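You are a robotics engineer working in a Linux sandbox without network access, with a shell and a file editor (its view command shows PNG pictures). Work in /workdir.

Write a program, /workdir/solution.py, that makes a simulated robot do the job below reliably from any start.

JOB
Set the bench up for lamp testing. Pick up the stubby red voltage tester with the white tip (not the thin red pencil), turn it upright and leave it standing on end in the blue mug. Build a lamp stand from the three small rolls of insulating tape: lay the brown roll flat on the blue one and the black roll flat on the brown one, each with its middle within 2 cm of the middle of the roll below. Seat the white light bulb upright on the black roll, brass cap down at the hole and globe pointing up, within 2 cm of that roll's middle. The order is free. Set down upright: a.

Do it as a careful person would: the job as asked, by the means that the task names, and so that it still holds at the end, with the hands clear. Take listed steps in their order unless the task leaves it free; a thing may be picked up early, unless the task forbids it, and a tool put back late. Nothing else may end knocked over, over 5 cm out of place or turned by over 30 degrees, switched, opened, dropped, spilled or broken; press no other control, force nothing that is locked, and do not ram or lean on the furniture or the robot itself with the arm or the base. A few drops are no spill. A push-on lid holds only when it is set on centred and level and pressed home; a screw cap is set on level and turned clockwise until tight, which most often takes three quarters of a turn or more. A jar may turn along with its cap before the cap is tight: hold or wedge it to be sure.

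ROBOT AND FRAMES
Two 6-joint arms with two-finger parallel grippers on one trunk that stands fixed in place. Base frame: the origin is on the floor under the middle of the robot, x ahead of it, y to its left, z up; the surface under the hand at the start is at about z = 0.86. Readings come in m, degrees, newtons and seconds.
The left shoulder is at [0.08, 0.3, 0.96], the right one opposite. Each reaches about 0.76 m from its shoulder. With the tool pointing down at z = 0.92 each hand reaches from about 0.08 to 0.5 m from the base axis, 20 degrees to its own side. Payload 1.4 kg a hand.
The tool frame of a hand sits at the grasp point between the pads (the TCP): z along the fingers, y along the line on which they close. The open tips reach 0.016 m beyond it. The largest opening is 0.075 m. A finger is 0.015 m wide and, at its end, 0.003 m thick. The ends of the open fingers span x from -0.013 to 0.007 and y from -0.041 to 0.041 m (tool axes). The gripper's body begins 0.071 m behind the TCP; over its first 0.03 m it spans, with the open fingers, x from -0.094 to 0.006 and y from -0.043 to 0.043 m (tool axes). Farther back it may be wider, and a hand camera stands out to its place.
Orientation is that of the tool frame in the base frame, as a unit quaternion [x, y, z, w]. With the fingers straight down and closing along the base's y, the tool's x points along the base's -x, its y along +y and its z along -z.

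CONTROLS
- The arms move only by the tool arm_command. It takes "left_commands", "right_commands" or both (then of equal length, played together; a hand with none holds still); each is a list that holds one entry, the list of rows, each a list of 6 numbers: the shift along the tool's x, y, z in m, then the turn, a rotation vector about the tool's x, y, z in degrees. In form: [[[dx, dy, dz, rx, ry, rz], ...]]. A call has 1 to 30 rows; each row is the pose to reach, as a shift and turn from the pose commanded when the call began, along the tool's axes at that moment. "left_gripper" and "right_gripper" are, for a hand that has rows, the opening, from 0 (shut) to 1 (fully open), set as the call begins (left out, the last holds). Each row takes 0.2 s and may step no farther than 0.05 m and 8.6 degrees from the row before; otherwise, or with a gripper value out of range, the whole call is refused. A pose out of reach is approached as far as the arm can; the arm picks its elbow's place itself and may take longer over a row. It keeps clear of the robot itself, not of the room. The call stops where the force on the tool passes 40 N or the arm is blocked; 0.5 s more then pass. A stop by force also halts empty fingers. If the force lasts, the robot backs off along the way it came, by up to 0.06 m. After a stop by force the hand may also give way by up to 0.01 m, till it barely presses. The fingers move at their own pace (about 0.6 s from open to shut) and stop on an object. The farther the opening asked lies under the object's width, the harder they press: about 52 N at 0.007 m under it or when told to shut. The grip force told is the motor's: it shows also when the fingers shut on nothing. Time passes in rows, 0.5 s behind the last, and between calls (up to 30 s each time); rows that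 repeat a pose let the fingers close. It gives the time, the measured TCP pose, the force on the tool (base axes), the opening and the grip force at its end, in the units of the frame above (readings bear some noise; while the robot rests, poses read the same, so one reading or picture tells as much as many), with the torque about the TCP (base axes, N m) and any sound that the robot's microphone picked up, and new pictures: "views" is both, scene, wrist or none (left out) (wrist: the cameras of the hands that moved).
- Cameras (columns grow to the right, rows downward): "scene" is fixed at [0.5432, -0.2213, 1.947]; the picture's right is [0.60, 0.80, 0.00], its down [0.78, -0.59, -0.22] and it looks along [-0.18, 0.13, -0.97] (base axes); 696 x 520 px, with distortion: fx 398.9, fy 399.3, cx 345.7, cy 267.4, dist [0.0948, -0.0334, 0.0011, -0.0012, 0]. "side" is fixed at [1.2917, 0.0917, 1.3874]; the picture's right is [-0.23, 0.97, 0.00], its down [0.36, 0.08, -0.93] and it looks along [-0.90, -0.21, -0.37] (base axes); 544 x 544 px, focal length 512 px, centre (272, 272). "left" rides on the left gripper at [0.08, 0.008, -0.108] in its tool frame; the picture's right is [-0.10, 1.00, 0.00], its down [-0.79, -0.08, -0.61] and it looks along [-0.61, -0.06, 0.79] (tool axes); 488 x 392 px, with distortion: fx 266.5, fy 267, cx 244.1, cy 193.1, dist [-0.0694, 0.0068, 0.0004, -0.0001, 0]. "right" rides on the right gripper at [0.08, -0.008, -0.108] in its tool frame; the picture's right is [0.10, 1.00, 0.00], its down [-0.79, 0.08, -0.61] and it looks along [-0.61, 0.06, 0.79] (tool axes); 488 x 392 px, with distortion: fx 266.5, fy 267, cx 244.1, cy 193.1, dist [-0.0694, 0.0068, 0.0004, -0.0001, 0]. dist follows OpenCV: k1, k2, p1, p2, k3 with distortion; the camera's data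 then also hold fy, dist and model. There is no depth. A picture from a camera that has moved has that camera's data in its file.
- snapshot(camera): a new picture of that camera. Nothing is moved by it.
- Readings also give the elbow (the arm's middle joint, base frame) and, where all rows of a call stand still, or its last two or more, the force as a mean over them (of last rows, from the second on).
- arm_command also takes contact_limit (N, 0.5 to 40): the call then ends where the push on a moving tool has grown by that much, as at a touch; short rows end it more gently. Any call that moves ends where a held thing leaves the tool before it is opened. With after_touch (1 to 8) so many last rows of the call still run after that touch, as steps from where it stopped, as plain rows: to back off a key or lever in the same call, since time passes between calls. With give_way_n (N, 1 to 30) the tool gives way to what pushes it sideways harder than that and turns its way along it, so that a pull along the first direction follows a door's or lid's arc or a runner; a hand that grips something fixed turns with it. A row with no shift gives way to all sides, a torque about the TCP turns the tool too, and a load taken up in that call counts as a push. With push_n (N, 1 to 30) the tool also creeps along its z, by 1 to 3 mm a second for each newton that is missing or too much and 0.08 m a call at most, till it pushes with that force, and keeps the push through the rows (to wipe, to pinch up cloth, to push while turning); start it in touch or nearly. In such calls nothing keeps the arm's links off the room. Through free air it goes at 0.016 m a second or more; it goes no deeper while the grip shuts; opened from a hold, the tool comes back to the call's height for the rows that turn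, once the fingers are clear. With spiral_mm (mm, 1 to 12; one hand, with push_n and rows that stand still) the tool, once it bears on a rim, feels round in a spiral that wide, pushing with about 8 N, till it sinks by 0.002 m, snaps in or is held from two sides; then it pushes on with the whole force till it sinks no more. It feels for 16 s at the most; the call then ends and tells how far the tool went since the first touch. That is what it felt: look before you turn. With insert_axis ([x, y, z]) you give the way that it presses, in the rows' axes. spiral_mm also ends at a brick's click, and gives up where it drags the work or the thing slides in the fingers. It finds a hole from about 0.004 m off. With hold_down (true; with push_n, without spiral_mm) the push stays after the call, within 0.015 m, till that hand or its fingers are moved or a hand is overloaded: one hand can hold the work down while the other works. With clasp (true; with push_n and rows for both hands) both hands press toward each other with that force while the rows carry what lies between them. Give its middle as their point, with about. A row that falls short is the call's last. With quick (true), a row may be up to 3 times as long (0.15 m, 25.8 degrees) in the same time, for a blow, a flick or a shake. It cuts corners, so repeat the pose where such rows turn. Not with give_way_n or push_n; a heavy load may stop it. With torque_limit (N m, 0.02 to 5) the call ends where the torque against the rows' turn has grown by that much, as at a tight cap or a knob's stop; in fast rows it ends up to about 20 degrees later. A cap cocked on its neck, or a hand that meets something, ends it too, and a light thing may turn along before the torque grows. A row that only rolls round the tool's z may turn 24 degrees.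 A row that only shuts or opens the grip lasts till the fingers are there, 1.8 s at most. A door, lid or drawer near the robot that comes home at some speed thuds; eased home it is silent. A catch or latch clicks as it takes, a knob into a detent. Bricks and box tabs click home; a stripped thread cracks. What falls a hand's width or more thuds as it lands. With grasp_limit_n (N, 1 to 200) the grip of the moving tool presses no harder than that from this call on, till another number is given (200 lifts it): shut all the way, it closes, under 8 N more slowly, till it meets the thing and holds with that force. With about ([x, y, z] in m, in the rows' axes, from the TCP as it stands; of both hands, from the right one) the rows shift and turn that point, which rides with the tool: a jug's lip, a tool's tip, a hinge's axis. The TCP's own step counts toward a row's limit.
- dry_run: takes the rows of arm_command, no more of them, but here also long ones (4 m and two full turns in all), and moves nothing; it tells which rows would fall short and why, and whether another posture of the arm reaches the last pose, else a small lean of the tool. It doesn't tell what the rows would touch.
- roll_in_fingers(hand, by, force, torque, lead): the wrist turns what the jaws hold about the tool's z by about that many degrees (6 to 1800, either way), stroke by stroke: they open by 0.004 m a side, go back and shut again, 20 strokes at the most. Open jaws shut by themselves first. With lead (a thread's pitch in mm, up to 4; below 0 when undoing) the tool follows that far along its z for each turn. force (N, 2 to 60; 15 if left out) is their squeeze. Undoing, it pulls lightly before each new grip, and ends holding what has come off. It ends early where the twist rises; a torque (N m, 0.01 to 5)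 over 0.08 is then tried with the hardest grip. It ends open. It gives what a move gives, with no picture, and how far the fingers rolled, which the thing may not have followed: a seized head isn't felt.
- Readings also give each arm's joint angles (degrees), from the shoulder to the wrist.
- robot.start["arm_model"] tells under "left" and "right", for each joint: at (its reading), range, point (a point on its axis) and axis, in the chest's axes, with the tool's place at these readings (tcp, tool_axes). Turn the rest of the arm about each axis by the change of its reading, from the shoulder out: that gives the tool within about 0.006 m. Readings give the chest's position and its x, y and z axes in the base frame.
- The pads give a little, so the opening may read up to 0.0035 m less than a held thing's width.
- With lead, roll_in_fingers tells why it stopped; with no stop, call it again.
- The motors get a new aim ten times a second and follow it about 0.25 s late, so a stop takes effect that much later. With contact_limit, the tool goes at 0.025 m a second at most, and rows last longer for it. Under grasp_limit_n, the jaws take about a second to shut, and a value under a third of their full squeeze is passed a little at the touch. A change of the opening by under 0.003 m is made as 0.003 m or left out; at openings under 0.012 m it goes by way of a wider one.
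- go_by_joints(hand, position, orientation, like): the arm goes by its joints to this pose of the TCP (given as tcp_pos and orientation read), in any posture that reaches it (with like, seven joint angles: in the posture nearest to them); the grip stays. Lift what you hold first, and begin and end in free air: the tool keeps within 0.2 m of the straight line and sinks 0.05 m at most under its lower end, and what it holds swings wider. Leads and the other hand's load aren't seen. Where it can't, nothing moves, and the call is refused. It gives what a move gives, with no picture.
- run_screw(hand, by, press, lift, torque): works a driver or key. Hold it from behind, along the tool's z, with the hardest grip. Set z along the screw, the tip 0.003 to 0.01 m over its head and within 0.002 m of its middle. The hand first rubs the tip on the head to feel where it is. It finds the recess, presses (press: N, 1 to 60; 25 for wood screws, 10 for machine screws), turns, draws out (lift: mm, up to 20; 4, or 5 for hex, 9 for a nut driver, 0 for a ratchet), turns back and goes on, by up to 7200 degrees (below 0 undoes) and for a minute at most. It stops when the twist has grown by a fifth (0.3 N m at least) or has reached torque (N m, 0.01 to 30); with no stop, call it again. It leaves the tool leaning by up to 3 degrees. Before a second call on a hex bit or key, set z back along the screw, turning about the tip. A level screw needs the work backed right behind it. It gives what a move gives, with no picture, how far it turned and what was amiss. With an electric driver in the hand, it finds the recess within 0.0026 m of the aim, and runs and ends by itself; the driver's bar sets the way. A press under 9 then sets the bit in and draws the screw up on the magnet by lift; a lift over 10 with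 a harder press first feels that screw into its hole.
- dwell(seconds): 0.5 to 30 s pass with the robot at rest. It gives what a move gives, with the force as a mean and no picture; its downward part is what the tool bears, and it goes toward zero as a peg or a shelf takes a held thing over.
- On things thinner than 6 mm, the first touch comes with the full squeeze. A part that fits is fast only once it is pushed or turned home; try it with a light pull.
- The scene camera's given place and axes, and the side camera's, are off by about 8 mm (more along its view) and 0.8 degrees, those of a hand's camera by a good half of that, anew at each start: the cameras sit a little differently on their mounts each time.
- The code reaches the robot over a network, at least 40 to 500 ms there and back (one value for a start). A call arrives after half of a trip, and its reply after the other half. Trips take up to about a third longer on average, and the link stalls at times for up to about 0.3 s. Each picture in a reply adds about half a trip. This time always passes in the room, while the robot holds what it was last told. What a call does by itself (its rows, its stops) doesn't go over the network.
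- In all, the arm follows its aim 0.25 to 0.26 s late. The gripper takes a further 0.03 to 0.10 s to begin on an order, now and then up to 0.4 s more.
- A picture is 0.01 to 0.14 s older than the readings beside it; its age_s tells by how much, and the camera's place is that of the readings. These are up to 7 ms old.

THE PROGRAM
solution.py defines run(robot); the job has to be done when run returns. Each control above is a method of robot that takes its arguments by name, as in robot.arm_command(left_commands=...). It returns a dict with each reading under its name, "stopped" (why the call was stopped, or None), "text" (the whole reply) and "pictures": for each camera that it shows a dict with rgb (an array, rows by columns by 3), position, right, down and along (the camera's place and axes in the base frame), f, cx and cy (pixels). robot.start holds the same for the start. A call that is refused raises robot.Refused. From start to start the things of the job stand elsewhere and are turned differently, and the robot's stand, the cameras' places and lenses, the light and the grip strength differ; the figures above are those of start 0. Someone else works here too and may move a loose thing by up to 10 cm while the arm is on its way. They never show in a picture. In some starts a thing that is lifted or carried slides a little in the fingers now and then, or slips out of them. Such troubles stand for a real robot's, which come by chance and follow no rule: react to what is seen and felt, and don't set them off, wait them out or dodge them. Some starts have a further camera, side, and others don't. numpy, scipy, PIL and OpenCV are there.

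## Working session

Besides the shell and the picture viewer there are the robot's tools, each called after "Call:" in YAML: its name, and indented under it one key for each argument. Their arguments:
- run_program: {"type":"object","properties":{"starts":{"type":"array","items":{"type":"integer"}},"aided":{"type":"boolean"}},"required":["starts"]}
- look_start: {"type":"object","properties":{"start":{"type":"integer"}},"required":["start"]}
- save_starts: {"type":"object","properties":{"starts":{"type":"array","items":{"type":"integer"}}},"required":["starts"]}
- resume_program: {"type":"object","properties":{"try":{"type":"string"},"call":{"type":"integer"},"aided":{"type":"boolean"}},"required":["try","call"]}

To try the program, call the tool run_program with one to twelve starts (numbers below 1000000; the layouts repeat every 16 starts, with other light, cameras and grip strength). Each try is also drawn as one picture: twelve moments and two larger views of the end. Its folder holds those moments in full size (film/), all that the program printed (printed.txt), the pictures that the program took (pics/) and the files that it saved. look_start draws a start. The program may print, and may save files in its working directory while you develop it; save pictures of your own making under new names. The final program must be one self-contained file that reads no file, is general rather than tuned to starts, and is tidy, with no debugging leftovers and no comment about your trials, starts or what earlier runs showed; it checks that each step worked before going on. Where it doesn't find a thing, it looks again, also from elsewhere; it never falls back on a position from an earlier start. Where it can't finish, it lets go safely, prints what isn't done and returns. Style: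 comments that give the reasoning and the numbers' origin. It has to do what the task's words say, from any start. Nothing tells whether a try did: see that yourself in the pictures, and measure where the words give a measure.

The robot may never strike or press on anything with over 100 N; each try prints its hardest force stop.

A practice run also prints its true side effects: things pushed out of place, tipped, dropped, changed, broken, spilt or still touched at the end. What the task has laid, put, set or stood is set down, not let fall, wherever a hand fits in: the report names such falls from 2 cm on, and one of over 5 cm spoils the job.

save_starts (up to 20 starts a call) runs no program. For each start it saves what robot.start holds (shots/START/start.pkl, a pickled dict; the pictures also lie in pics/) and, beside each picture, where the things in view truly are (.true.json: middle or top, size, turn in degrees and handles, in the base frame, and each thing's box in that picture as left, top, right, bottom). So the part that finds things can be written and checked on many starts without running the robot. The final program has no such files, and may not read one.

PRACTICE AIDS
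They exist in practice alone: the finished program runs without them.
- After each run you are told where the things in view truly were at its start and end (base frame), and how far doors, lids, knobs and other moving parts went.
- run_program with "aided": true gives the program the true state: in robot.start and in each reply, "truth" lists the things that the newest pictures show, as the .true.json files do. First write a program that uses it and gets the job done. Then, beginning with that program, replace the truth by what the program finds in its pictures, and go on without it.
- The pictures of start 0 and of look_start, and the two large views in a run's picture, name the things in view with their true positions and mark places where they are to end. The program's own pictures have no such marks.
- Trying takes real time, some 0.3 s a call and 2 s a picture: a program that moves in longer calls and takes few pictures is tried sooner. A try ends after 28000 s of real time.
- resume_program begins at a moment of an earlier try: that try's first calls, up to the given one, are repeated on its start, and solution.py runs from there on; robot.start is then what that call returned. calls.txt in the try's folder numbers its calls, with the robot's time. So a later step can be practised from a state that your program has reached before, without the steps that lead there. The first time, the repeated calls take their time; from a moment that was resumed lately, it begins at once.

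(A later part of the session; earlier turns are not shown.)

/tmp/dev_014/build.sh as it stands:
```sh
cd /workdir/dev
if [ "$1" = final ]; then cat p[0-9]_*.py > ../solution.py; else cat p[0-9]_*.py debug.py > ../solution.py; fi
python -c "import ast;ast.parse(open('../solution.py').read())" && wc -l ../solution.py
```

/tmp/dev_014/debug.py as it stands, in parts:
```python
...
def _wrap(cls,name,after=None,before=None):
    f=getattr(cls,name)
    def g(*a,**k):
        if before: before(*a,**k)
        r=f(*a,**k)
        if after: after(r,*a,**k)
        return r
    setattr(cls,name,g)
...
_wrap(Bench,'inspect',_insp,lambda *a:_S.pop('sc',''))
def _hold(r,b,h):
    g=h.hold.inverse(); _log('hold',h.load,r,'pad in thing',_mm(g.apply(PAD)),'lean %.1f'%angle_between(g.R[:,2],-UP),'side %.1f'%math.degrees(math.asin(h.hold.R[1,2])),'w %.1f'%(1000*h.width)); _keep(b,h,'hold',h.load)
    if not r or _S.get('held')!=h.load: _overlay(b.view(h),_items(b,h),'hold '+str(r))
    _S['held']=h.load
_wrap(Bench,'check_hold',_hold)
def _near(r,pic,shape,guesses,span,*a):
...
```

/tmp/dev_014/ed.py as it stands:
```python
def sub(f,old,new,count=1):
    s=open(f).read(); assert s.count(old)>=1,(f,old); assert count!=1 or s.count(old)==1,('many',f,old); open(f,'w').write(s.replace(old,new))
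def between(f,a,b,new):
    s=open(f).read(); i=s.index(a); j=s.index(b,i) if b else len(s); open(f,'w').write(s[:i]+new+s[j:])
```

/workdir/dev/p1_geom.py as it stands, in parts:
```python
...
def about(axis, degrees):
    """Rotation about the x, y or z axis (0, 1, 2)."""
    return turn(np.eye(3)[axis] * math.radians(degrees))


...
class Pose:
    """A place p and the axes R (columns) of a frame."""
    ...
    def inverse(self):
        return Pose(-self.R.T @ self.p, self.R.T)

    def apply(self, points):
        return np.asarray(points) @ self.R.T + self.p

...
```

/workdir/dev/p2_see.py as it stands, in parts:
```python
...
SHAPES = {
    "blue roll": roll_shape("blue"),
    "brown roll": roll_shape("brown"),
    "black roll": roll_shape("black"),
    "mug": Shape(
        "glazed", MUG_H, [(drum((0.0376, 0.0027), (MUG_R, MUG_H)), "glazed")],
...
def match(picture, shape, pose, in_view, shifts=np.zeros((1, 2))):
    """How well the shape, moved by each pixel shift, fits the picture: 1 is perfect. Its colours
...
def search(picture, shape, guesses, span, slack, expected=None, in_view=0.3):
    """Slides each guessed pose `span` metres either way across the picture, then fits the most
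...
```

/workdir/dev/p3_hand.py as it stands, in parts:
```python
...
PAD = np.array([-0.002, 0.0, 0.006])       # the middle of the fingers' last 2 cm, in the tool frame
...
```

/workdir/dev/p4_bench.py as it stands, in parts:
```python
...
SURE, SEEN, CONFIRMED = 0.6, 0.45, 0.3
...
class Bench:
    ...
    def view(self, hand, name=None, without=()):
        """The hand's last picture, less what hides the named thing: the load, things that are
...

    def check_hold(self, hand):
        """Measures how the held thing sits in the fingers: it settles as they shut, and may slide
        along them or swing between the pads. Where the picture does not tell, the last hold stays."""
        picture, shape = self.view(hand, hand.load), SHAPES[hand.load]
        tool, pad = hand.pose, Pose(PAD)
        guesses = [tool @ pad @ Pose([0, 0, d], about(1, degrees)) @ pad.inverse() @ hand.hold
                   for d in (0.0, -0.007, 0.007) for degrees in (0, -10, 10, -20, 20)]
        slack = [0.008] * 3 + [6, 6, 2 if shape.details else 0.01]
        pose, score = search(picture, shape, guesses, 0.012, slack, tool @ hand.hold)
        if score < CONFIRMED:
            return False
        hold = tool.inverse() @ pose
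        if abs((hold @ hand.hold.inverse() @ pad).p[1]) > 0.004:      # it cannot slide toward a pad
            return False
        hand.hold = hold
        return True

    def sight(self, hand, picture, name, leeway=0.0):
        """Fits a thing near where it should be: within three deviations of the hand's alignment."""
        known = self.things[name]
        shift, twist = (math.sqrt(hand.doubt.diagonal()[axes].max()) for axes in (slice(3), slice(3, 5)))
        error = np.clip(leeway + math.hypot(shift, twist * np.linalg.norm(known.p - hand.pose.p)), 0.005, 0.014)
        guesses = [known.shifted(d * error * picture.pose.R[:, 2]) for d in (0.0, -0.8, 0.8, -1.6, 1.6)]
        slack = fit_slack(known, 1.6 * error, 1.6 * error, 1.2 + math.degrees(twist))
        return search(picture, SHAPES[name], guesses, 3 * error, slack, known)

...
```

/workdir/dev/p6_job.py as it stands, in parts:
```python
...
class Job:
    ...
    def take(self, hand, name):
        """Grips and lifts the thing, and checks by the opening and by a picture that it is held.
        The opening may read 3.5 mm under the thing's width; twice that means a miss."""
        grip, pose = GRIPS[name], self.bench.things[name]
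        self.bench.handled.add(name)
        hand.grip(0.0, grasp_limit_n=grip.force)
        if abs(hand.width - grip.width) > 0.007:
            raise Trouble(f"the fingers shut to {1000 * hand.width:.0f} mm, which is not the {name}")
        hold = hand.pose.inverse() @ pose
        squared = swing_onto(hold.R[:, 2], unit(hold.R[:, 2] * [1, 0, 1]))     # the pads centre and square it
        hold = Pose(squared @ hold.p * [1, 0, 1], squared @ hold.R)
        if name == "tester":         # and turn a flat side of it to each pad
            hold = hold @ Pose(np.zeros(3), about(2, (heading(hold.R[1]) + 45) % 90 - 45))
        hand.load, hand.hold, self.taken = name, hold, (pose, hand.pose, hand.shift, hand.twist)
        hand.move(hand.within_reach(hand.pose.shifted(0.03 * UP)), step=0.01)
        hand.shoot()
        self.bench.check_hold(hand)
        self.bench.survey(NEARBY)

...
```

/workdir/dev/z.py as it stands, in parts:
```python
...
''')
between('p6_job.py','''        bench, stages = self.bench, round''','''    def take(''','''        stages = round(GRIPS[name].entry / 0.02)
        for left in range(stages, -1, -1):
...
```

View /workdir/v/m.jpg

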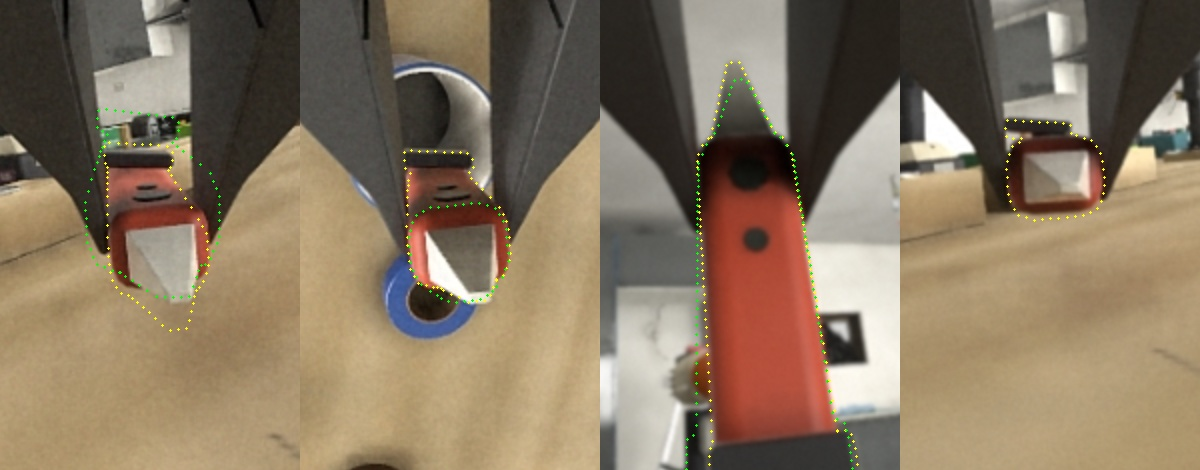

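```bash
cd /workdir; cat > /tmp/st2.py <<'E'
import re,glob,numpy as np
J=[]
for f in sorted(glob.glob('runs/01[12456]_*/log.txt')):
    last=None
    for l in open(f):
        if 'grip 0.0 ' in l: last=None
        m=re.search(r'hold (.*?) (True|False) pad in thing \[(.*?)\] lean (\S+)',l)
        if m:
            s=np.array(m.group(3).split(),float); lean=float(m.group(4))
            if last is not None: J.append((np.linalg.norm(s-last[0]),abs(lean-last[1]),f[5:16],l[:9],m.group(1),s-last[0]))
            last=(s,lean)
print(len(J))
for k in (0,1):
    for j in sorted(J,key=lambda j:-j[k])[:7]: print('%.1f mm %.1f deg'%j[:2],*j[2:])
E
python /tmp/st2.py
```

```text
315
15.6 mm 3.4 deg 011_start15 [90 183]  brown roll [-12.4  -7.2   6.1]
12.2 mm 1.2 deg 014_start63 [257 436] bulb [12.  -1.5  1.5]
10.6 mm 2.1 deg 014_start18 [151 292] bulb [10.1  0.  -3.1]
10.2 mm 1.3 deg 012_start16 [166 338] bulb [ -0.9   0.1 -10.2]
9.5 mm 2.3 deg 012_start18 [226 474] brown roll [-5.5 -3.4  6.9]
9.3 mm 3.0 deg 012_start18 [231 481] brown roll [ 5.4  3.4 -6.7]
7.0 mm 2.3 deg 012_start18 [293 570] bulb [ 6.7  0.  -1.9]
1.0 mm 8.6 deg 016_start91 [48 134]  tester [-1.  -0.1 -0.2]
2.1 mm 7.4 deg 012_start31 [53 109]  tester [ 1.6 -0.1  1.4]
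2.1 mm 6.2 deg 012_start26 [24 50] h tester [1.5 0.  1.4]
2.7 mm 6.0 deg 011_start14 [26 61] h tester [ 1.8 -0.2  2. ]
3.1 mm 5.3 deg 012_start24 [63 112]  brown roll [-1.3 -0.5  2.8]
3.1 mm 5.3 deg 016_start88 [57 124]  brown roll [-1.4 -0.3  2.7]
0.7 mm 4.7 deg 012_start16 [52 128]  tester [ 0.7  0.1 -0.1]
```

```bash
cd /workdir/dev; python - <<'E'
from ed import sub, between
f='p4_bench.py'
between(f,'    def check_hold(self, hand):','    def sight(self','''    def check_hold(self, hand):
        """Measures how the held thing sits in the fingers: it settles as they shut, and may slide
        along them or swing between the pads. Where the picture does not tell, the last hold stays."""
        picture, shape = self.view(hand, hand.load), SHAPES[hand.load]
        tool, pad = hand.pose, Pose(PAD)
        guesses = [tool @ pad @ Pose([0, 0, d], about(1, degrees)) @ pad.inverse() @ hand.hold
                   for d in (0.0, -0.007, 0.007) for degrees in (0, -10, 10, -20, 20)]
        slack = [0.008] * 3 + [6, 6, 2 if shape.details else 0.01]
        pose, score = search(picture, shape, guesses, 0.012, slack, tool @ hand.hold)
        # Against a cluttered room a fit that is not sure has to beat the last hold by half.
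        if score < np.clip(1.5 * match(picture, shape, tool @ hand.hold, 0.3)[0], CONFIRMED, SURE):
            return
        hold = tool.inverse() @ pose
        slide = (hold @ hand.hold.inverse()).apply(PAD) - PAD
        if abs(slide[1]) < 0.004 and np.linalg.norm(slide) < 0.02:      # not into a pad, nor past its 2 cm
            hand.hold = hold

''')
sub('debug.py','''def _hold(r,b,h):
''','''def _hold(r,b,h):
    r=h.hold is not _S.pop('oldhold')
''')
sub('debug.py',"_wrap(Bench,'check_hold',_hold)","_wrap(Bench,'check_hold',_hold,lambda b,h:_S.__setitem__('oldhold',h.hold))")
sub('p6_job.py','''        """Grips and lifts the thing, and checks by the opening and by a picture that it is held.
        The opening may read 3.5 mm under the thing's width; twice that means a miss."""''','''        """Grips and lifts the thing, checks by the opening that it is held, and looks how. The
        opening may read 3.5 mm under the thing's width; twice that means a miss."""''')
E
grep -n "check_hold" p*.py; sh build.sh; awk 'length>120{print FILENAME":"FNR": "length}' p[0-9]_*.py
```

```text
p4_bench.py:193:    def check_hold(self, hand):
p6_job.py:164:        self.bench.check_hold(hand)
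p6_job.py:198:        bench.check_hold(hand)
p6_job.py:207:        bench.check_hold(hand)
p6_job.py:234:        self.bench.check_hold(hand)
1862 ../solution.py
```

Call:
run_program:
  starts: [81,92,93,94,95,114,130,97]
  aided: true

```text
start 81: the program ran to its end; ended at 224 s after 140 calls; force stops 0; side effects: none; picture: runs/017_start81/film.png
truly, at the start (base frame, m): voltage pen middle [0.486, 0.214, 0.87], turned 23.0 degrees; mug middle [0.607, 0.072, 0.907], turned 2.0 degrees; roll of insulating tape middle [0.551, -0.267, 0.869], turned 6.0 degrees; roll of insulating tape middle [0.581, -0.045, 0.869], turned -75.0 degrees; roll of insulating tape middle [0.438, -0.013, 0.869], turned -34.0 degrees; lamp marked a middle [0.723, -0.22, 0.906], turned -33.0 degrees; voltage pen power switch middle [0.454, 0.2, 0.884], turned to -7.0 degrees (shut -7.0, open 7.0); carcass rail middle [0.8, 0.3, 0.878], turned -93.0 degrees; left rail screw middle [0.799, 0.38, 0.903], slid to 0.0 (shut 0.0, open 0.016); right rail bracket middle [0.804, 0.22, 0.903], turned to -0.0 degrees (shut 0.0, open 90.0); left rail bracket middle [0.812, 0.379, 0.903], turned to -0.0 degrees (shut 0.0, open 90.0); front leg plate middle [0.78, -0.52, 0.877], turned -90.0 degrees
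truly, at the end (base frame, m): voltage pen middle [0.572, 0.078, 0.942], turned 157.0 degrees; mug middle [0.607, 0.072, 0.907], turned 3.0 degrees; roll of insulating tape middle [0.58, -0.043, 0.888], turned 62.0 degrees; roll of insulating tape middle [0.581, -0.045, 0.869], turned -75.0 degrees; roll of insulating tape middle [0.579, -0.041, 0.907], turned -15.0 degrees; lamp marked a middle [0.579, -0.039, 0.963], turned -3.0 degrees
truly, parts that move: voltage pen power switch turns from -7 (shut) to 7 (open) degrees: -7 at the start, -7 to -7 on the way, -7 at the end; left rail screw slides from 0 (shut) to 16 (open) mm: 0 at the start, 0 to 0 on the way, 0 at the end; right rail bracket turns from 0 (shut) to 90 (open) degrees: -0 at the start, -0 to -0 on the way, -0 at the end; left rail bracket turns from 0 (shut) to 90 (open) degrees: -0 at the start, -0 to -0 on the way, -0 at the end; left dowel slides from 0 (shut) to 12 (open) mm: 0 at the start, 0 to 0 on the way, 0 at the end; right dowel slides from 0 (shut) to 12 (open) mm: 0 at the start, 0 to 0 on the way, 0 at the end; right rail screw slides from 0 (shut) to 16 (open) mm: 0 at the start, 0 to 0 on the way, 0 at the end
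The bench is set up for lamp testing.

start 92: the program ran to its end; ended at 210 s after 132 calls; force stops 0; side effects: none; picture: runs/017_start92/film.png
truly, at the start (base frame, m): voltage pen middle [0.475, 0.277, 0.87], turned -30.0 degrees; mug middle [0.487, 0.092, 0.907], turned -112.0 degrees; roll of insulating tape middle [0.543, -0.241, 0.869], turned 12.0 degrees; roll of insulating tape middle [0.637, -0.137, 0.869], turned -116.0 degrees; roll of insulating tape middle [0.487, -0.076, 0.869], turned -172.0 degrees; lamp marked a middle [0.747, -0.325, 0.906], turned 35.0 degrees; voltage pen power switch middle [0.445, 0.295, 0.884], turned to -7.0 degrees (shut -7.0, open 7.0); right rail screw middle [0.791, 0.22, 0.903], slid to 0.0 (shut 0.0, open 0.016); carcass rail middle [0.8, 0.3, 0.878], turned -93.0 degrees; left rail screw middle [0.799, 0.38, 0.903], slid to 0.0 (shut 0.0, open 0.016); right rail bracket middle [0.804, 0.22, 0.903], turned to -0.0 degrees (shut 0.0, open 90.0); left rail bracket middle [0.812, 0.379, 0.903], turned to -0.0 degrees (shut 0.0, open 90.0); front leg plate middle [0.78, -0.52, 0.877], turned -90.0 degrees; left dowel middle [0.794, 0.09, 0.906], slid to 0.0 (shut 0.0, open 0.012)
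truly, at the end (base frame, m): voltage pen middle [0.477, 0.114, 0.941], turned 164.0 degrees; mug middle [0.487, 0.092, 0.907], turned -112.0 degrees; roll of insulating tape middle [0.638, -0.136, 0.888], turned 21.0 degrees; roll of insulating tape middle [0.637, -0.137, 0.869], turned -116.0 degrees; roll of insulating tape middle [0.64, -0.138, 0.907], turned 178.0 degrees; lamp marked a middle [0.64, -0.138, 0.963], turned 56.0 degrees
truly, parts that move: voltage pen power switch turns from -7 (shut) to 7 (open) degrees: -7 at the start, -7 to -7 on the way, -7 at the end; right rail screw slides from 0 (shut) to 16 (open) mm: 0 at the start, 0 to 0 on the way, 0 at the end; left rail screw slides from 0 (shut) to 16 (open) mm: 0 at the start, 0 to 0 on the way, 0 at the end; right rail bracket turns from 0 (shut) to 90 (open) degrees: -0 at the start, -0 to -0 on the way, -0 at the end; left rail bracket turns from 0 (shut) to 90 (open) degrees: -0 at the start, -0 to -0 on the way, -0 at the end; left dowel slides from 0 (shut) to 12 (open) mm: 0 at the start, 0 to 0 on the way, 0 at the end; right dowel slides from 0 (shut) to 12 (open) mm: 0 at the start, 0 to 0 on the way, 0 at the end
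The bench is set up for lamp testing.

start 93: the program ran to its end; ended at 265 s after 146 calls; force stops 0; side effects: none; picture: runs/017_start93/film.png
truly, at the start (base frame, m): voltage pen middle [0.464, 0.101, 0.87], turned -67.0 degrees; mug middle [0.599, -0.025, 0.907], turned -52.0 degrees; roll of insulating tape middle [0.463, -0.407, 0.869], turned 103.0 degrees; roll of insulating tape middle [0.569, -0.198, 0.869], turned 63.0 degrees; roll of insulating tape middle [0.396, -0.087, 0.869], turned 175.0 degrees; lamp marked a middle [0.675, -0.249, 0.906], turned -9.0 degrees; voltage pen power switch middle [0.45, 0.133, 0.884], turned to -7.0 degrees (shut -7.0, open 7.0); left rail screw middle [0.749, 0.33, 0.903], slid to 0.0 (shut 0.0, open 0.016); carcass rail middle [0.75, 0.25, 0.878], turned -93.0 degrees; left rail bracket middle [0.762, 0.329, 0.903], turned to -0.0 degrees (shut 0.0, open 90.0); right rail screw middle [0.741, 0.17, 0.903], slid to 0.0 (shut 0.0, open 0.016); right rail bracket middle [0.754, 0.17, 0.903], turned to -0.0 degrees (shut 0.0, open 90.0); right dowel middle [0.756, -0.1, 0.906], slid to 0.0 (shut 0.0, open 0.012); front leg plate middle [0.73, -0.57, 0.877], turned -90.0 degrees; left dowel middle [0.744, 0.04, 0.906], slid to 0.0 (shut 0.0, open 0.012); dowelled rail middle [0.75, -0.03, 0.878], turned -85.0 degrees
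truly, at the end (base frame, m): voltage pen middle [0.573, -0.005, 0.94], turned 151.0 degrees; mug middle [0.599, -0.025, 0.907], turned -52.0 degrees; roll of insulating tape middle [0.569, -0.197, 0.888], turned 123.0 degrees; roll of insulating tape middle [0.569, -0.198, 0.869], turned 63.0 degrees; roll of insulating tape middle [0.57, -0.197, 0.907], turned 155.0 degrees; lamp marked a middle [0.568, -0.197, 0.963], turned -10.0 degrees
truly, parts that move: voltage pen power switch turns from -7 (shut) to 7 (open) degrees: -7 at the start, -7 to -7 on the way, -7 at the end; left rail screw slides from 0 (shut) to 16 (open) mm: 0 at the start, 0 to 0 on the way, 0 at the end; left rail bracket turns from 0 (shut) to 90 (open) degrees: -0 at the start, -0 to -0 on the way, -0 at the end; right rail screw slides from 0 (shut) to 16 (open) mm: 0 at the start, 0 to 0 on the way, 0 at the end; right rail bracket turns from 0 (shut) to 90 (open) degrees: -0 at the start, -0 to -0 on the way, -0 at the end; right dowel slides from 0 (shut) to 12 (open) mm: 0 at the start, 0 to 0 on the way, 0 at the end; left dowel slides from 0 (shut) to 12 (open) mm: 0 at the start, 0 to 0 on the way, 0 at the end
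The bench is set up for lamp testing.

start 94: the program ran to its end; ended at 415 s after 183 calls; force stops 0; side effects: none; picture: runs/017_start94/film.png
truly, at the start (base frame, m): voltage pen middle [0.588, 0.224, 0.87], turned 90.0 degrees; mug middle [0.617, 0.086, 0.907], turned 168.0 degrees; roll of insulating tape middle [0.583, -0.228, 0.869], turned 62.0 degrees; roll of insulating tape middle [0.478, -0.158, 0.869], turned -81.0 degrees; roll of insulating tape middle [0.441, -0.058, 0.869], turned -79.0 degrees; lamp marked a middle [0.707, -0.154, 0.906], turned 170.0 degrees; voltage pen power switch middle [0.588, 0.189, 0.884], turned to -7.0 degrees (shut -7.0, open 7.0); right rail screw middle [0.791, 0.22, 0.903], slid to 0.0 (shut 0.0, open 0.016); carcass rail middle [0.8, 0.3, 0.878], turned -93.0 degrees; left rail screw middle [0.799, 0.38, 0.903], slid to 0.0 (shut 0.0, open 0.016); right rail bracket middle [0.804, 0.22, 0.903], turned to -0.0 degrees (shut 0.0, open 90.0); left rail bracket middle [0.812, 0.379, 0.903], turned to -0.0 degrees (shut 0.0, open 90.0); front leg plate middle [0.78, -0.52, 0.877], turned -90.0 degrees
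truly, at the end (base frame, m): voltage pen middle [0.65, 0.078, 0.942], turned 173.0 degrees; mug middle [0.617, 0.086, 0.907], turned 168.0 degrees; roll of insulating tape middle [0.477, -0.158, 0.888], turned 71.0 degrees; roll of insulating tape middle [0.478, -0.158, 0.869], turned -81.0 degrees; roll of insulating tape middle [0.477, -0.157, 0.907], turned -100.0 degrees; lamp marked a middle [0.476, -0.159, 0.963], turned 170.0 degrees
truly, parts that move: voltage pen power switch turns from -7 (shut) to 7 (open) degrees: -7 at the start, -7 to -7 on the way, -7 at the end; right rail screw slides from 0 (shut) to 16 (open) mm: 0 at the start, 0 to 0 on the way, 0 at the end; left rail screw slides from 0 (shut) to 16 (open) mm: 0 at the start, 0 to 0 on the way, 0 at the end; right rail bracket turns from 0 (shut) to 90 (open) degrees: -0 at the start, -0 to -0 on the way, -0 at the end; left rail bracket turns from 0 (shut) to 90 (open) degrees: -0 at the start, -0 to -0 on the way, -0 at the end; left dowel slides from 0 (shut) to 12 (open) mm: 0 at the start, 0 to 0 on the way, 0 at the end; right dowel slides from 0 (shut) to 12 (open) mm: 0 at the start, 0 to 0 on the way, 0 at the end
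While trying to stand the voltage tester in the mug: the tester has moved.
While trying to stand the voltage tester in the mug: the fingers shut to 4 mm, which is not the tester.
The bench is set up for lamp testing.

start 95: the program ran to its end; ended at 398 s after 197 calls; force stops 0; side effects: none; picture: runs/017_start95/film.png
truly, at the start (base frame, m): voltage pen middle [0.464, 0.185, 0.87], turned -20.0 degrees; mug middle [0.497, 0.068, 0.907], turned -169.0 degrees; roll of insulating tape middle [0.392, -0.196, 0.869], turned 74.0 degrees; roll of insulating tape middle [0.655, -0.153, 0.869], turned 76.0 degrees; roll of insulating tape middle [0.448, -0.031, 0.869], turned 5.0 degrees; lamp marked a middle [0.566, -0.21, 0.906], turned -93.0 degrees; voltage pen power switch middle [0.431, 0.197, 0.884], turned to -7.0 degrees (shut -7.0, open 7.0); carcass rail middle [0.75, 0.3, 0.878], turned -93.0 degrees; right rail screw middle [0.741, 0.22, 0.903], slid to 0.0 (shut 0.0, open 0.016); right rail bracket middle [0.754, 0.22, 0.903], turned to -0.0 degrees (shut 0.0, open 90.0); front leg plate middle [0.73, -0.52, 0.877], turned -90.0 degrees; left dowel middle [0.744, 0.09, 0.906], slid to 0.0 (shut 0.0, open 0.012); right dowel middle [0.756, -0.05, 0.906], slid to 0.0 (shut 0.0, open 0.012)
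truly, at the end (base frame, m): voltage pen middle [0.518, 0.065, 0.942], turned -177.0 degrees; mug middle [0.497, 0.068, 0.907], turned -169.0 degrees; roll of insulating tape middle [0.659, -0.155, 0.888], turned 65.0 degrees; roll of insulating tape middle [0.655, -0.153, 0.869], turned 77.0 degrees; roll of insulating tape middle [0.66, -0.156, 0.907], turned -25.0 degrees; lamp marked a middle [0.658, -0.157, 0.963], turned -93.0 degrees
truly, parts that move: voltage pen power switch turns from -7 (shut) to 7 (open) degrees: -7 at the start, -7 to -7 on the way, -7 at the end; right rail screw slides from 0 (shut) to 16 (open) mm: 0 at the start, 0 to 0 on the way, 0 at the end; right rail bracket turns from 0 (shut) to 90 (open) degrees: -0 at the start, -0 to -0 on the way, -0 at the end; left dowel slides from 0 (shut) to 12 (open) mm: 0 at the start, 0 to 0 on the way, 0 at the end; right dowel slides from 0 (shut) to 12 (open) mm: 0 at the start, 0 to 0 on the way, 0 at the end; left rail screw slides from 0 (shut) to 16 (open) mm: 0 at the start, 0 to 0 on the way, 0 at the end; left rail bracket turns from 0 (shut) to 90 (open) degrees: -0 at the start, -0 to -0 on the way, -0 at the end; hot glue gun trigger slides from 0 (shut) to 8 (open) mm: -0 at the start, -0 to -0 on the way, -0 at the end
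While trying to stand the voltage tester in the mug: the tester has moved.
The bench is set up for lamp testing.

start 114: the program ran to its end; ended at 342 s after 211 calls; force stops 0; side effects: none; picture: runs/017_start114/film.png
truly, at the start (base frame, m): voltage pen middle [0.654, 0.32, 0.87], turned 105.0 degrees; mug middle [0.566, 0.107, 0.907], turned 153.0 degrees; roll of insulating tape middle [0.594, -0.223, 0.869], turned -50.0 degrees; roll of insulating tape middle [0.62, -0.027, 0.869], turned -26.0 degrees; roll of insulating tape middle [0.481, -0.144, 0.869], turned -8.0 degrees; lamp marked a middle [0.772, -0.28, 0.906], turned -3.0 degrees; voltage pen power switch middle [0.663, 0.286, 0.884], turned to -7.0 degrees (shut -7.0, open 7.0); right rail screw middle [0.841, 0.27, 0.903], slid to 0.0 (shut 0.0, open 0.016)
truly, at the end (base frame, m): voltage pen middle [0.583, 0.095, 0.942], turned 135.0 degrees; mug middle [0.566, 0.107, 0.907], turned 153.0 degrees; roll of insulating tape middle [0.623, -0.029, 0.888], turned -40.0 degrees; roll of insulating tape middle [0.621, -0.028, 0.869], turned -25.0 degrees; roll of insulating tape middle [0.628, -0.029, 0.907], turned 3.0 degrees; lamp marked a middle [0.626, -0.028, 0.963], turned 27.0 degrees
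truly, parts that move: voltage pen power switch turns from -7 (shut) to 7 (open) degrees: -7 at the start, -7 to -7 on the way, -7 at the end; right rail screw slides from 0 (shut) to 16 (open) mm: 0 at the start, 0 to 0 on the way, 0 at the end; right rail bracket turns from 0 (shut) to 90 (open) degrees: -0 at the start, -0 to -0 on the way, -0 at the end; left dowel slides from 0 (shut) to 12 (open) mm: 0 at the start, 0 to 0 on the way, 0 at the end; left rail screw slides from 0 (shut) to 16 (open) mm: 0 at the start, 0 to 0 on the way, 0 at the end; left rail bracket turns from 0 (shut) to 90 (open) degrees: -0 at the start, -0 to -0 on the way, -0 at the end; right dowel slides from 0 (shut) to 12 (open) mm: 0 at the start, 0 to 0 on the way, 0 at the end
While trying to stand the voltage tester in the mug: the fingers do not get round the tester.
The bench is set up for lamp testing.

start 130: the program ran to its end; ended at 425 s after 223 calls; force stops 0; side effects: none; picture: runs/017_start130/film.png
truly, at the start (base frame, m): voltage pen middle [0.654, 0.32, 0.87], turned 105.0 degrees; mug middle [0.566, 0.107, 0.907], turned 153.0 degrees; roll of insulating tape middle [0.594, -0.223, 0.869], turned -50.0 degrees; roll of insulating tape middle [0.62, -0.027, 0.869], turned -26.0 degrees; roll of insulating tape middle [0.481, -0.144, 0.869], turned -8.0 degrees; lamp marked a middle [0.772, -0.28, 0.906], turned -3.0 degrees; voltage pen power switch middle [0.663, 0.286, 0.884], turned to -7.0 degrees (shut -7.0, open 7.0); right rail screw middle [0.841, 0.27, 0.903], slid to 0.0 (shut 0.0, open 0.016)
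truly, at the end (base frame, m): voltage pen middle [0.582, 0.098, 0.942], turned 135.0 degrees; mug middle [0.566, 0.107, 0.907], turned 153.0 degrees; roll of insulating tape middle [0.623, -0.027, 0.888], turned -41.0 degrees; roll of insulating tape middle [0.621, -0.027, 0.869], turned -26.0 degrees; roll of insulating tape middle [0.628, -0.022, 0.907], turned -2.0 degrees; lamp marked a middle [0.63, -0.02, 0.963], turned -5.0 degrees
truly, parts that move: voltage pen power switch turns from -7 (shut) to 7 (open) degrees: -7 at the start, -7 to -7 on the way, -7 at the end; right rail screw slides from 0 (shut) to 16 (open) mm: 0 at the start, 0 to 0 on the way, 0 at the end; left rail screw slides from 0 (shut) to 16 (open) mm: 0 at the start, 0 to 0 on the way, 0 at the end; left rail bracket turns from 0 (shut) to 90 (open) degrees: -0 at the start, -0 to -0 on the way, -0 at the end; right rail bracket turns from 0 (shut) to 90 (open) degrees: -0 at the start, -0 to -0 on the way, -0 at the end; left dowel slides from 0 (shut) to 12 (open) mm: 0 at the start, 0 to 0 on the way, 0 at the end; right dowel slides from 0 (shut) to 12 (open) mm: 0 at the start, 0 to 0 on the way, 0 at the end
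While trying to lay the brown roll on the blue one: the brown roll slipped out of the fingers.
While trying to seat the bulb on the black roll: the bulb slipped out of the fingers.
While trying to seat the bulb on the black roll: the bulb slipped out of the fingers.
The bench is set up for lamp testing.

start 97: the program ran to its end; ended at 268 s after 148 calls; force stops 0; side effects: none; picture: runs/017_start97/film.png
truly, at the start (base frame, m): voltage pen middle [0.486, 0.214, 0.87], turned 23.0 degrees; mug middle [0.607, 0.072, 0.907], turned 2.0 degrees; roll of insulating tape middle [0.551, -0.267, 0.869], turned 6.0 degrees; roll of insulating tape middle [0.581, -0.045, 0.869], turned -75.0 degrees; roll of insulating tape middle [0.438, -0.013, 0.869], turned -34.0 degrees; lamp marked a middle [0.723, -0.22, 0.906], turned -33.0 degrees; voltage pen power switch middle [0.454, 0.2, 0.884], turned to -7.0 degrees (shut -7.0, open 7.0); right rail screw middle [0.791, 0.22, 0.903], slid to 0.0 (shut 0.0, open 0.016); carcass rail middle [0.8, 0.3, 0.878], turned -93.0 degrees; left rail screw middle [0.799, 0.38, 0.903], slid to 0.0 (shut 0.0, open 0.016); right rail bracket middle [0.804, 0.22, 0.903], turned to -0.0 degrees (shut 0.0, open 90.0); left rail bracket middle [0.812, 0.379, 0.903], turned to -0.0 degrees (shut 0.0, open 90.0); front leg plate middle [0.78, -0.52, 0.877], turned -90.0 degrees; left dowel middle [0.794, 0.09, 0.906], slid to 0.0 (shut 0.0, open 0.012)
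truly, at the end (base frame, m): voltage pen middle [0.572, 0.079, 0.942], turned 151.0 degrees; mug middle [0.607, 0.072, 0.907], turned 3.0 degrees; roll of insulating tape middle [0.58, -0.04, 0.888], turned 63.0 degrees; roll of insulating tape middle [0.581, -0.045, 0.869], turned -75.0 degrees; roll of insulating tape middle [0.58, -0.04, 0.907], turned -15.0 degrees; lamp marked a middle [0.579, -0.041, 0.963], turned -13.0 degrees
truly, parts that move: voltage pen power switch turns from -7 (shut) to 7 (open) degrees: -7 at the start, -7 to -7 on the way, -7 at the end; right rail screw slides from 0 (shut) to 16 (open) mm: 0 at the start, 0 to 0 on the way, 0 at the end; left rail screw slides from 0 (shut) to 16 (open) mm: 0 at the start, 0 to 0 on the way, 0 at the end; right rail bracket turns from 0 (shut) to 90 (open) degrees: -0 at the start, -0 to -0 on the way, -0 at the end; left rail bracket turns from 0 (shut) to 90 (open) degrees: -0 at the start, -0 to -0 on the way, -0 at the end; left dowel slides from 0 (shut) to 12 (open) mm: 0 at the start, 0 to 0 on the way, 0 at the end; right dowel slides from 0 (shut) to 12 (open) mm: 0 at the start, 0 to 0 on the way, 0 at the end
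The bench is set up for lamp testing.
```

```bash
cd /workdir; grep -av "travel\|survey 0.14" runs/017_start94/log.txt | cut -c1-150 | sed -n '7,42p'; echo; grep -av "survey 0.14" runs/017_start114/log.txt | cut -c1-150 | sed -n '9,30p'
```

```text
[4 12] mounts (array([-2.1, -2.9, -4. ]), 0.74) (array([ 4.4, -1.8, -2. ]), 0.61)
[5 12] survey None ['blu', 'bro', 'bla', 'mug', 'bul', 'tes']  WIDE-blu:0.98 WIDE-bro:0.92 WIDE-bla:0.88 WIDE-mug:0.94 WIDE-bul:0.94 WIDE-tes:0.83 blu
[5 12] plan tester ('left', 'cost 5.0', array([  13.1,  -22. , -110.2]), 'stop', None)
[5 12] ===== tester 
[9 38] look tester moved 0.4 at [597.9 154.9 870. ] rel [ 39.4  46.1 164.5] shift [ 8.9 -3.  -6.5] twist [3.  1.7 0.1] scores  tes:0.85 mug:0.08
[9 38] plan tester ('left', 'cost 3.9', array([   9.1,  -23.4, -112. ]), 'stop', None)
[10 42]       TRUTH voltage [0.646, 0.233, 0.87] yaw 78.0 tilt 0 [0.86, 0.88]
[11 43]   settle calls 1 miss [ 0.8 -1.2 -2.7] rot [-0.3  0.3  0. ] lag [0. 0. 0.] F [-7.8, -1.0, -0.6]
[12 44] look tester moved None at [597.9 154.9 870. ] rel [72.3 26.8 91.4] shift [ 8.9 -3.  -6.5] twist [3.  1.7 0.1] scores  tes:0.00
[12 44] TROUBLE the tester has moved
[15 53] update tester [42.1 10.7 -1.7]
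[15 53] survey None ['blu', 'bro', 'bla', 'mug', 'bul', 'tes']  blu:0.96 bro:0.92 bla:0.87 gla:0.92 whi:0.95 red:0.00 WIDE-tes:0.78 blu[ 482.8 -154.3 
[15 53] plan tester ('left', 'cost 12.0', array([20.5,  1.6, 99.2]), 'stop', (array([495.7, 278. , 870. ]), 100))
[15 53] ===== tester 
[19 76] look tester moved 1.2 at [637.9 164.7 870. ] rel [-129.3   20.9  157.3] shift [ 6.6  6.  -0.3] twist [ 2.4  0.3 -1.6] scores  tes:0.88 mug:0.7
[19 76] plan tester ('left', 'cost 13.0', array([ 34.4,  21.9, -28.6]), 'stop', (array([454.8, 317.2, 870. ]), 80))
[21 91]   settle calls 1 miss [ 1.1 -0.3  1.7] rot [ 0.1 -0.2  0. ] lag [0. 0. 0.] F [5.2, -0.4, 0.9]
[22 92] look tester moved 0.2 at [637.6 164.9 870. ] rel [ 45.9 -73.3  -1.2] shift [ 6.2  4.2 -4.3] twist [ 2.5  2.1 -1.5] scores  tes:0.84 blu:0.00 b
[23 94]   settle calls 1 miss [ 0.6 -0.3 -5.7] rot [ 0.3  0.2 -0.2] lag [0. 0. 0.] F [0.3, -0.8, 1.8]
[24 95] look tester moved 1.2 at [638.5 165.9 870. ] rel [ 57.3 -70.8 -11.1] shift [ 6.3  1.5 -3.4] twist [ 2.6  2.4 -1. ] scores  tes:0.86 blu:0.00 b
[25 96]   settle calls 1 miss [1.2 1.2 0.4] rot [ 0.1 -0.1 -0.1] lag [0. 0. 0.] F [6.9, -1.6, 1.0]
[26 97] look tester moved 0.1 at [638.2 166.  870. ] rel [ 52.6 -72.7 -18.1] shift [ 6.5  1.4 -4.5] twist [ 2.7  2.7 -1. ] scores  tes:0.86 blu:0.00 b
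[27 99]   settle calls 1 miss [ 0.3  0.3 -1.1] rot [-0.   0.1 -0. ] lag [0. 0. 0.] F [-7.7, 1.4, -0.6]
[28 100] look tester moved 0.5 at [638.8 166.3 870. ] rel [ 57.6 -73.3 -34.9] shift [ 6.1  0.8 -3.5] twist [ 2.7  3.2 -1. ] scores  tes:0.86 blu:0.00 
[29 104]       TRUTH voltage [0.591, 0.22, 0.87] yaw 34.0 tilt 1 [0.86, 0.88]
[29 104]   grip 0.0 -> 3.6 N 48.8 F [4.2, -1.1, 1.6]
[29 104] TROUBLE the fingers shut to 4 mm, which is not the tester
[30 106]   grip 0.075 -> 75.0 N 0.1 F [-6.4, 1.8, -1.0]
[34 116] update tester [-102.8   16.9    5.6]
[34 116] survey None ['blu', 'bro', 'bla', 'mug', 'bul', 'tes']  blu:0.96 bro:0.93 bla:0.87 gla:0.92 whi:0.94 red:0.00 WIDE-tes:0.81 blu[ 482.8 -154.3
[34 116] plan tester ('left', 'cost 6.7', array([ 24.1,  18.5, -35.4]), 'stop', (array([440.7, 304.6, 870. ]), 60))
[34 116] ===== tester 
[37 149] look tester moved 2.3 at [535.7 183.8 870. ] rel [ 67.3 -15.5 108.1] shift [ 7.4  5.4 -4.7] twist [ 2.7  2.6 -2.6] scores  tes:0.78 blu:0.00 
[37 149] plan tester ('left', 'cost 6.7', array([ 24.3,  18.2, -34.6]), 'stop', (array([438.7, 303.4, 870. ]), 60))
[42 164]   settle calls 4 miss [-0.   1.   0.6] rot [ 0.2 -0.2  0.1] lag [-0.1 -0.4  0. ] F [7.5, -1.9, 0.8]
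[43 165] look tester moved 0.3 at [536.3 183.2 870. ] rel [75.7  1.3 -2.2] shift [ 6.2  3.7 -4.2] twist [ 2.5  2.4 -2.3] scores  tes:0.81 blu:0.00 bla

[5 12] plan tester ('left', 'cost 5.8', array([  17.9,  -25. , -117.5]), 'stop', None)
[5 12] ===== tester 
[7 30]   travel left [ 558.1  354.1 1011.8] [  17.6  -25.2 -116.8] spare 30 miss [ 2.8 -0.4 -0.7]
[9 31] look tester moved 0.8 at [649.9 252.4 870. ] rel [ 63.8 -23.6 208.1] shift [-17.    9.1   9.5] twist [ 2.5 -0.2  0.1] scores  tes:0.88 mug:0.00
[9 31] plan tester ('left', 'cost 8.2', array([ 20.9,  -7.7, -96.1]), 'stop', None)
[10 38]   travel left [616.1 339.6 921.9] [ 21.1  -7.3 -97.3] spare 18 miss [-0.6  0.1 -4. ]
[11 39]   settle calls 1 miss [-0.5 -0.1 -3.8] rot [-0.   0.3  0.1] lag [0. 0. 0.] F [-7.4, -0.2, 0.0]
[12 40] look tester moved 0.2 at [650.6 252.7 870. ] rel [79.4  2.8 72.9] shift [-20.8   8.    7. ] twist [ 1.7 -1.9  0.5] scores  tes:0.73 blu:0.00 m
[14 43]   settle calls 2 miss [ 1.4 -1.5 -0.4] rot [ 0.1 -0.5  0.1] lag [2.3 0.5 5.6] F [-6.8, -1.6, -3.6]
[15 44] look tester moved 0.8 at [651.8 253.1 870. ] rel [81.8 -0.9 70.3] shift [-22.5   7.7   5.2] twist [ 1.4 -2.5  0.5] scores  tes:0.74 blu:0.00 m
[20 49]   settle calls 5 miss [ 2.5 -2.6  0.4] rot [-0.3  0.1 -0. ] lag [13.6  3.   5.6] F [8.7, 2.6, 1.1]
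[21 50] look tester moved 0.2 at [651.8 253.4 870. ] rel [83.7  1.3 69.6] shift [-22.8   7.5   5.6] twist [ 1.3 -2.8  0.5] scores  tes:0.73 blu:0.00 m
[22 52]   grip 0.04 -> 40.0 N 0.2 F [0.4, 0.5, -0.6]
[27 58]   settle calls 5 miss [ 5.3 -2.3  2.7] rot [-0.2 -0.2 -0.2] lag [18.   6.7  5.6] F [-3.4, -1.9, -0.9]
[28 59] look tester moved 0.7 at [652.3 254.3 870. ] rel [92.  -1.9 50.7] shift [-22.9   6.5   5.7] twist [ 1.1 -3.1  0.6] scores  tes:0.73 blu:0.00 m
[33 65]   settle calls 5 miss [ 6.4 -0.3 -5. ] rot [-0.1  0.   0. ] lag [18.   5.7 12.4] F [1.8, -0.4, -1.4]
[34 65] look tester moved 1.2 at [652.3 253.  870. ] rel [93.2 -0.7 58. ] shift [-23.3   7.8   5.1] twist [ 1.  -3.2  0.6] scores  tes:0.72 blu:0.00 m
[39 72]   settle calls 5 miss [ 5.  -1.9  1.6] rot [-0.2  0.6  0. ] lag [18.   4.5  3.1] F [-2.3, -0.2, 1.2]
[40 72] look tester moved 0.6 at [651.8 253.3 870. ] rel [92.3  0.1 51.9] shift [-22.8   7.5   5.7] twist [ 1.  -3.4  0.6] scores  tes:0.72 blu:0.00 m
[45 78]   settle calls 5 miss [ 9.8 -1.5 -0.4] rot [-0.1 -0.5 -0.3] lag [18.   6.2 10.8] F [0.7, -0.5, -1.4]
[46 79] look tester moved 0.4 at [651.7 253.7 870. ] rel [92.6 -5.7 54. ] shift [-22.8   7.    4.8] twist [ 1.  -3.5  0.6] scores  tes:0.70 blu:0.00 m
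[51 85]   settle calls 5 miss [ 9.9 -1.5 -1.9] rot [-0.2 -0.1 -0.1] lag [18.   8.6 10.8] F [2.8, 0.2, 0.3]
```

View /workdir/runs/017_start94/dbg0.jpg

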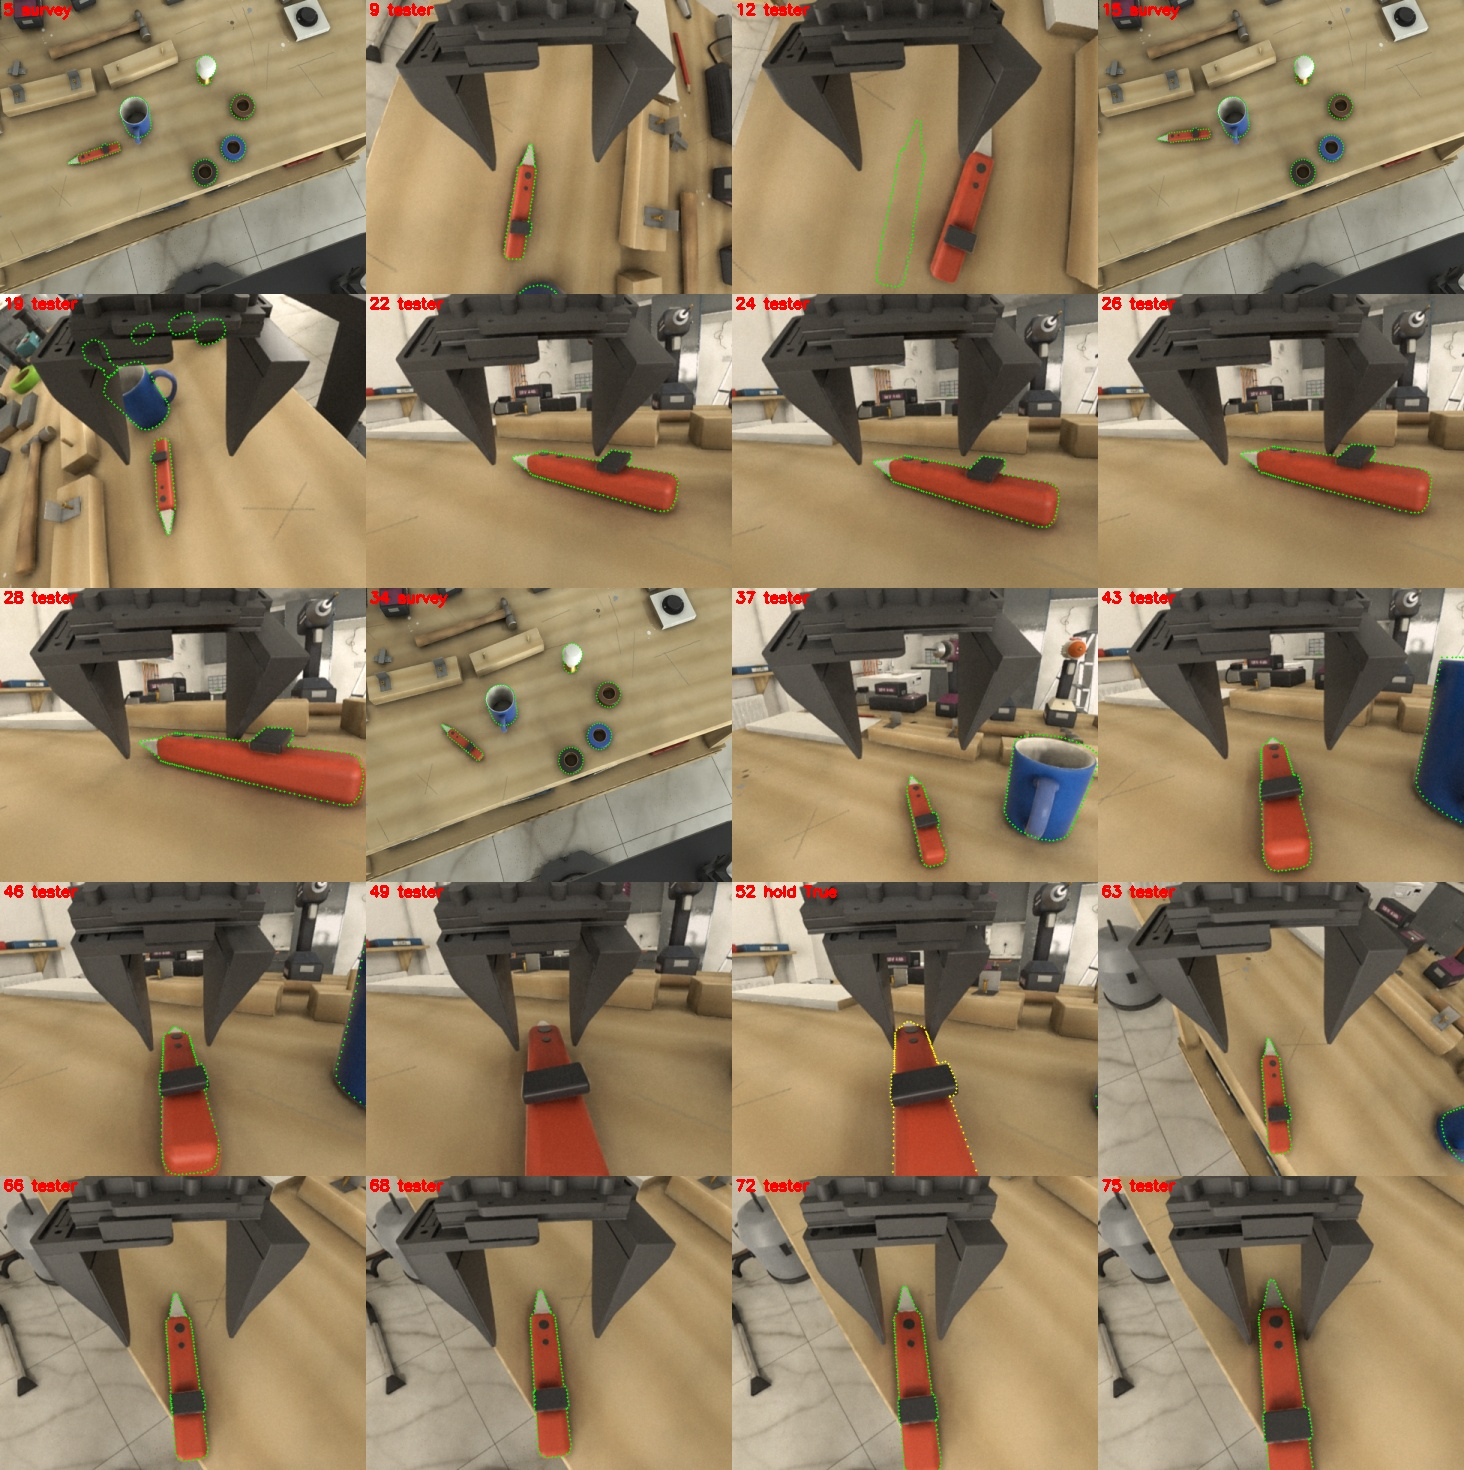

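```bash
cd /workdir; cat > /tmp/st3.py <<'E'
import re,glob,numpy as np,math
for f in sorted(glob.glob('runs/0*/log.txt')):
    L=open(f).read().split('\n'); last=None;prev=None
    for i,l in enumerate(L):
        m=re.search(r'^\[(\d+) .*TRUTH voltage \[(.*?)\] yaw (\S+) tilt (\S+)',l)
        if m: prev,last=last,(int(m.group(1)),np.array(m.group(2).split(','),float)[:2],float(m.group(3)))
        m=re.search(r'^\[(\d+) .*grip 0.0 -> (\S+)',l)
        if m and float(m.group(2))<30 and last and prev and last[0]==int(m.group(1)):
            u=lambda a:np.array([math.cos(math.radians(a)),math.sin(math.radians(a))])
            d=(last[1]+0.0295*u(last[2]))-(prev[1]+0.0295*u(prev[2])); turn=(last[2]-prev[2]+180)%360-180
            if abs(turn)>8: print(f[5:16],'turn',turn,'grip moved toward tip by %.1f mm'%(-1000*d@u(last[2])),'width',m.group(2))
E
python /tmp/st3.py
```

```text
006_start14 turn 15.0 grip moved toward tip by 2.5 mm width 23.1
006_start2/ turn 14.0 grip moved toward tip by 5.4 mm width 23.3
008_start14 turn 15.0 grip moved toward tip by 2.5 mm width 23.1
008_start2/ turn 17.0 grip moved toward tip by 2.7 mm width 23.5
011_start14 turn 15.0 grip moved toward tip by 1.6 mm width 23.1
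011_start3/ turn 14.0 grip moved toward tip by 4.9 mm width 23.5
012_start18 turn 30.0 grip moved toward tip by 8.1 mm width 23.5
012_start18 turn -32.0 grip moved toward tip by 6.5 mm width 23.5
014_start17 turn 15.0 grip moved toward tip by 2.2 mm width 23.2
014_start18 turn 46.0 grip moved toward tip by 20.3 mm width 23.5
014_start66 turn 16.0 grip moved toward tip by 0.6 mm width 23.0
014_start82 turn 29.0 grip moved toward tip by 4.5 mm width 23.4
015_start67 turn 15.0 grip moved toward tip by 5.9 mm width 23.2
016_start83 turn 16.0 grip moved toward tip by 1.1 mm width 23.3
016_start98 turn 29.0 grip moved toward tip by 8.1 mm width 23.2
017_start11 turn 46.0 grip moved toward tip by 12.5 mm width 23.5
017_start13 turn 31.0 grip moved toward tip by 9.5 mm width 23.5
017_start94 turn -44.0 grip moved toward tip by 44.6 mm width 3.6
017_start97 turn 15.0 grip moved toward tip by 3.4 mm width 23.2
```

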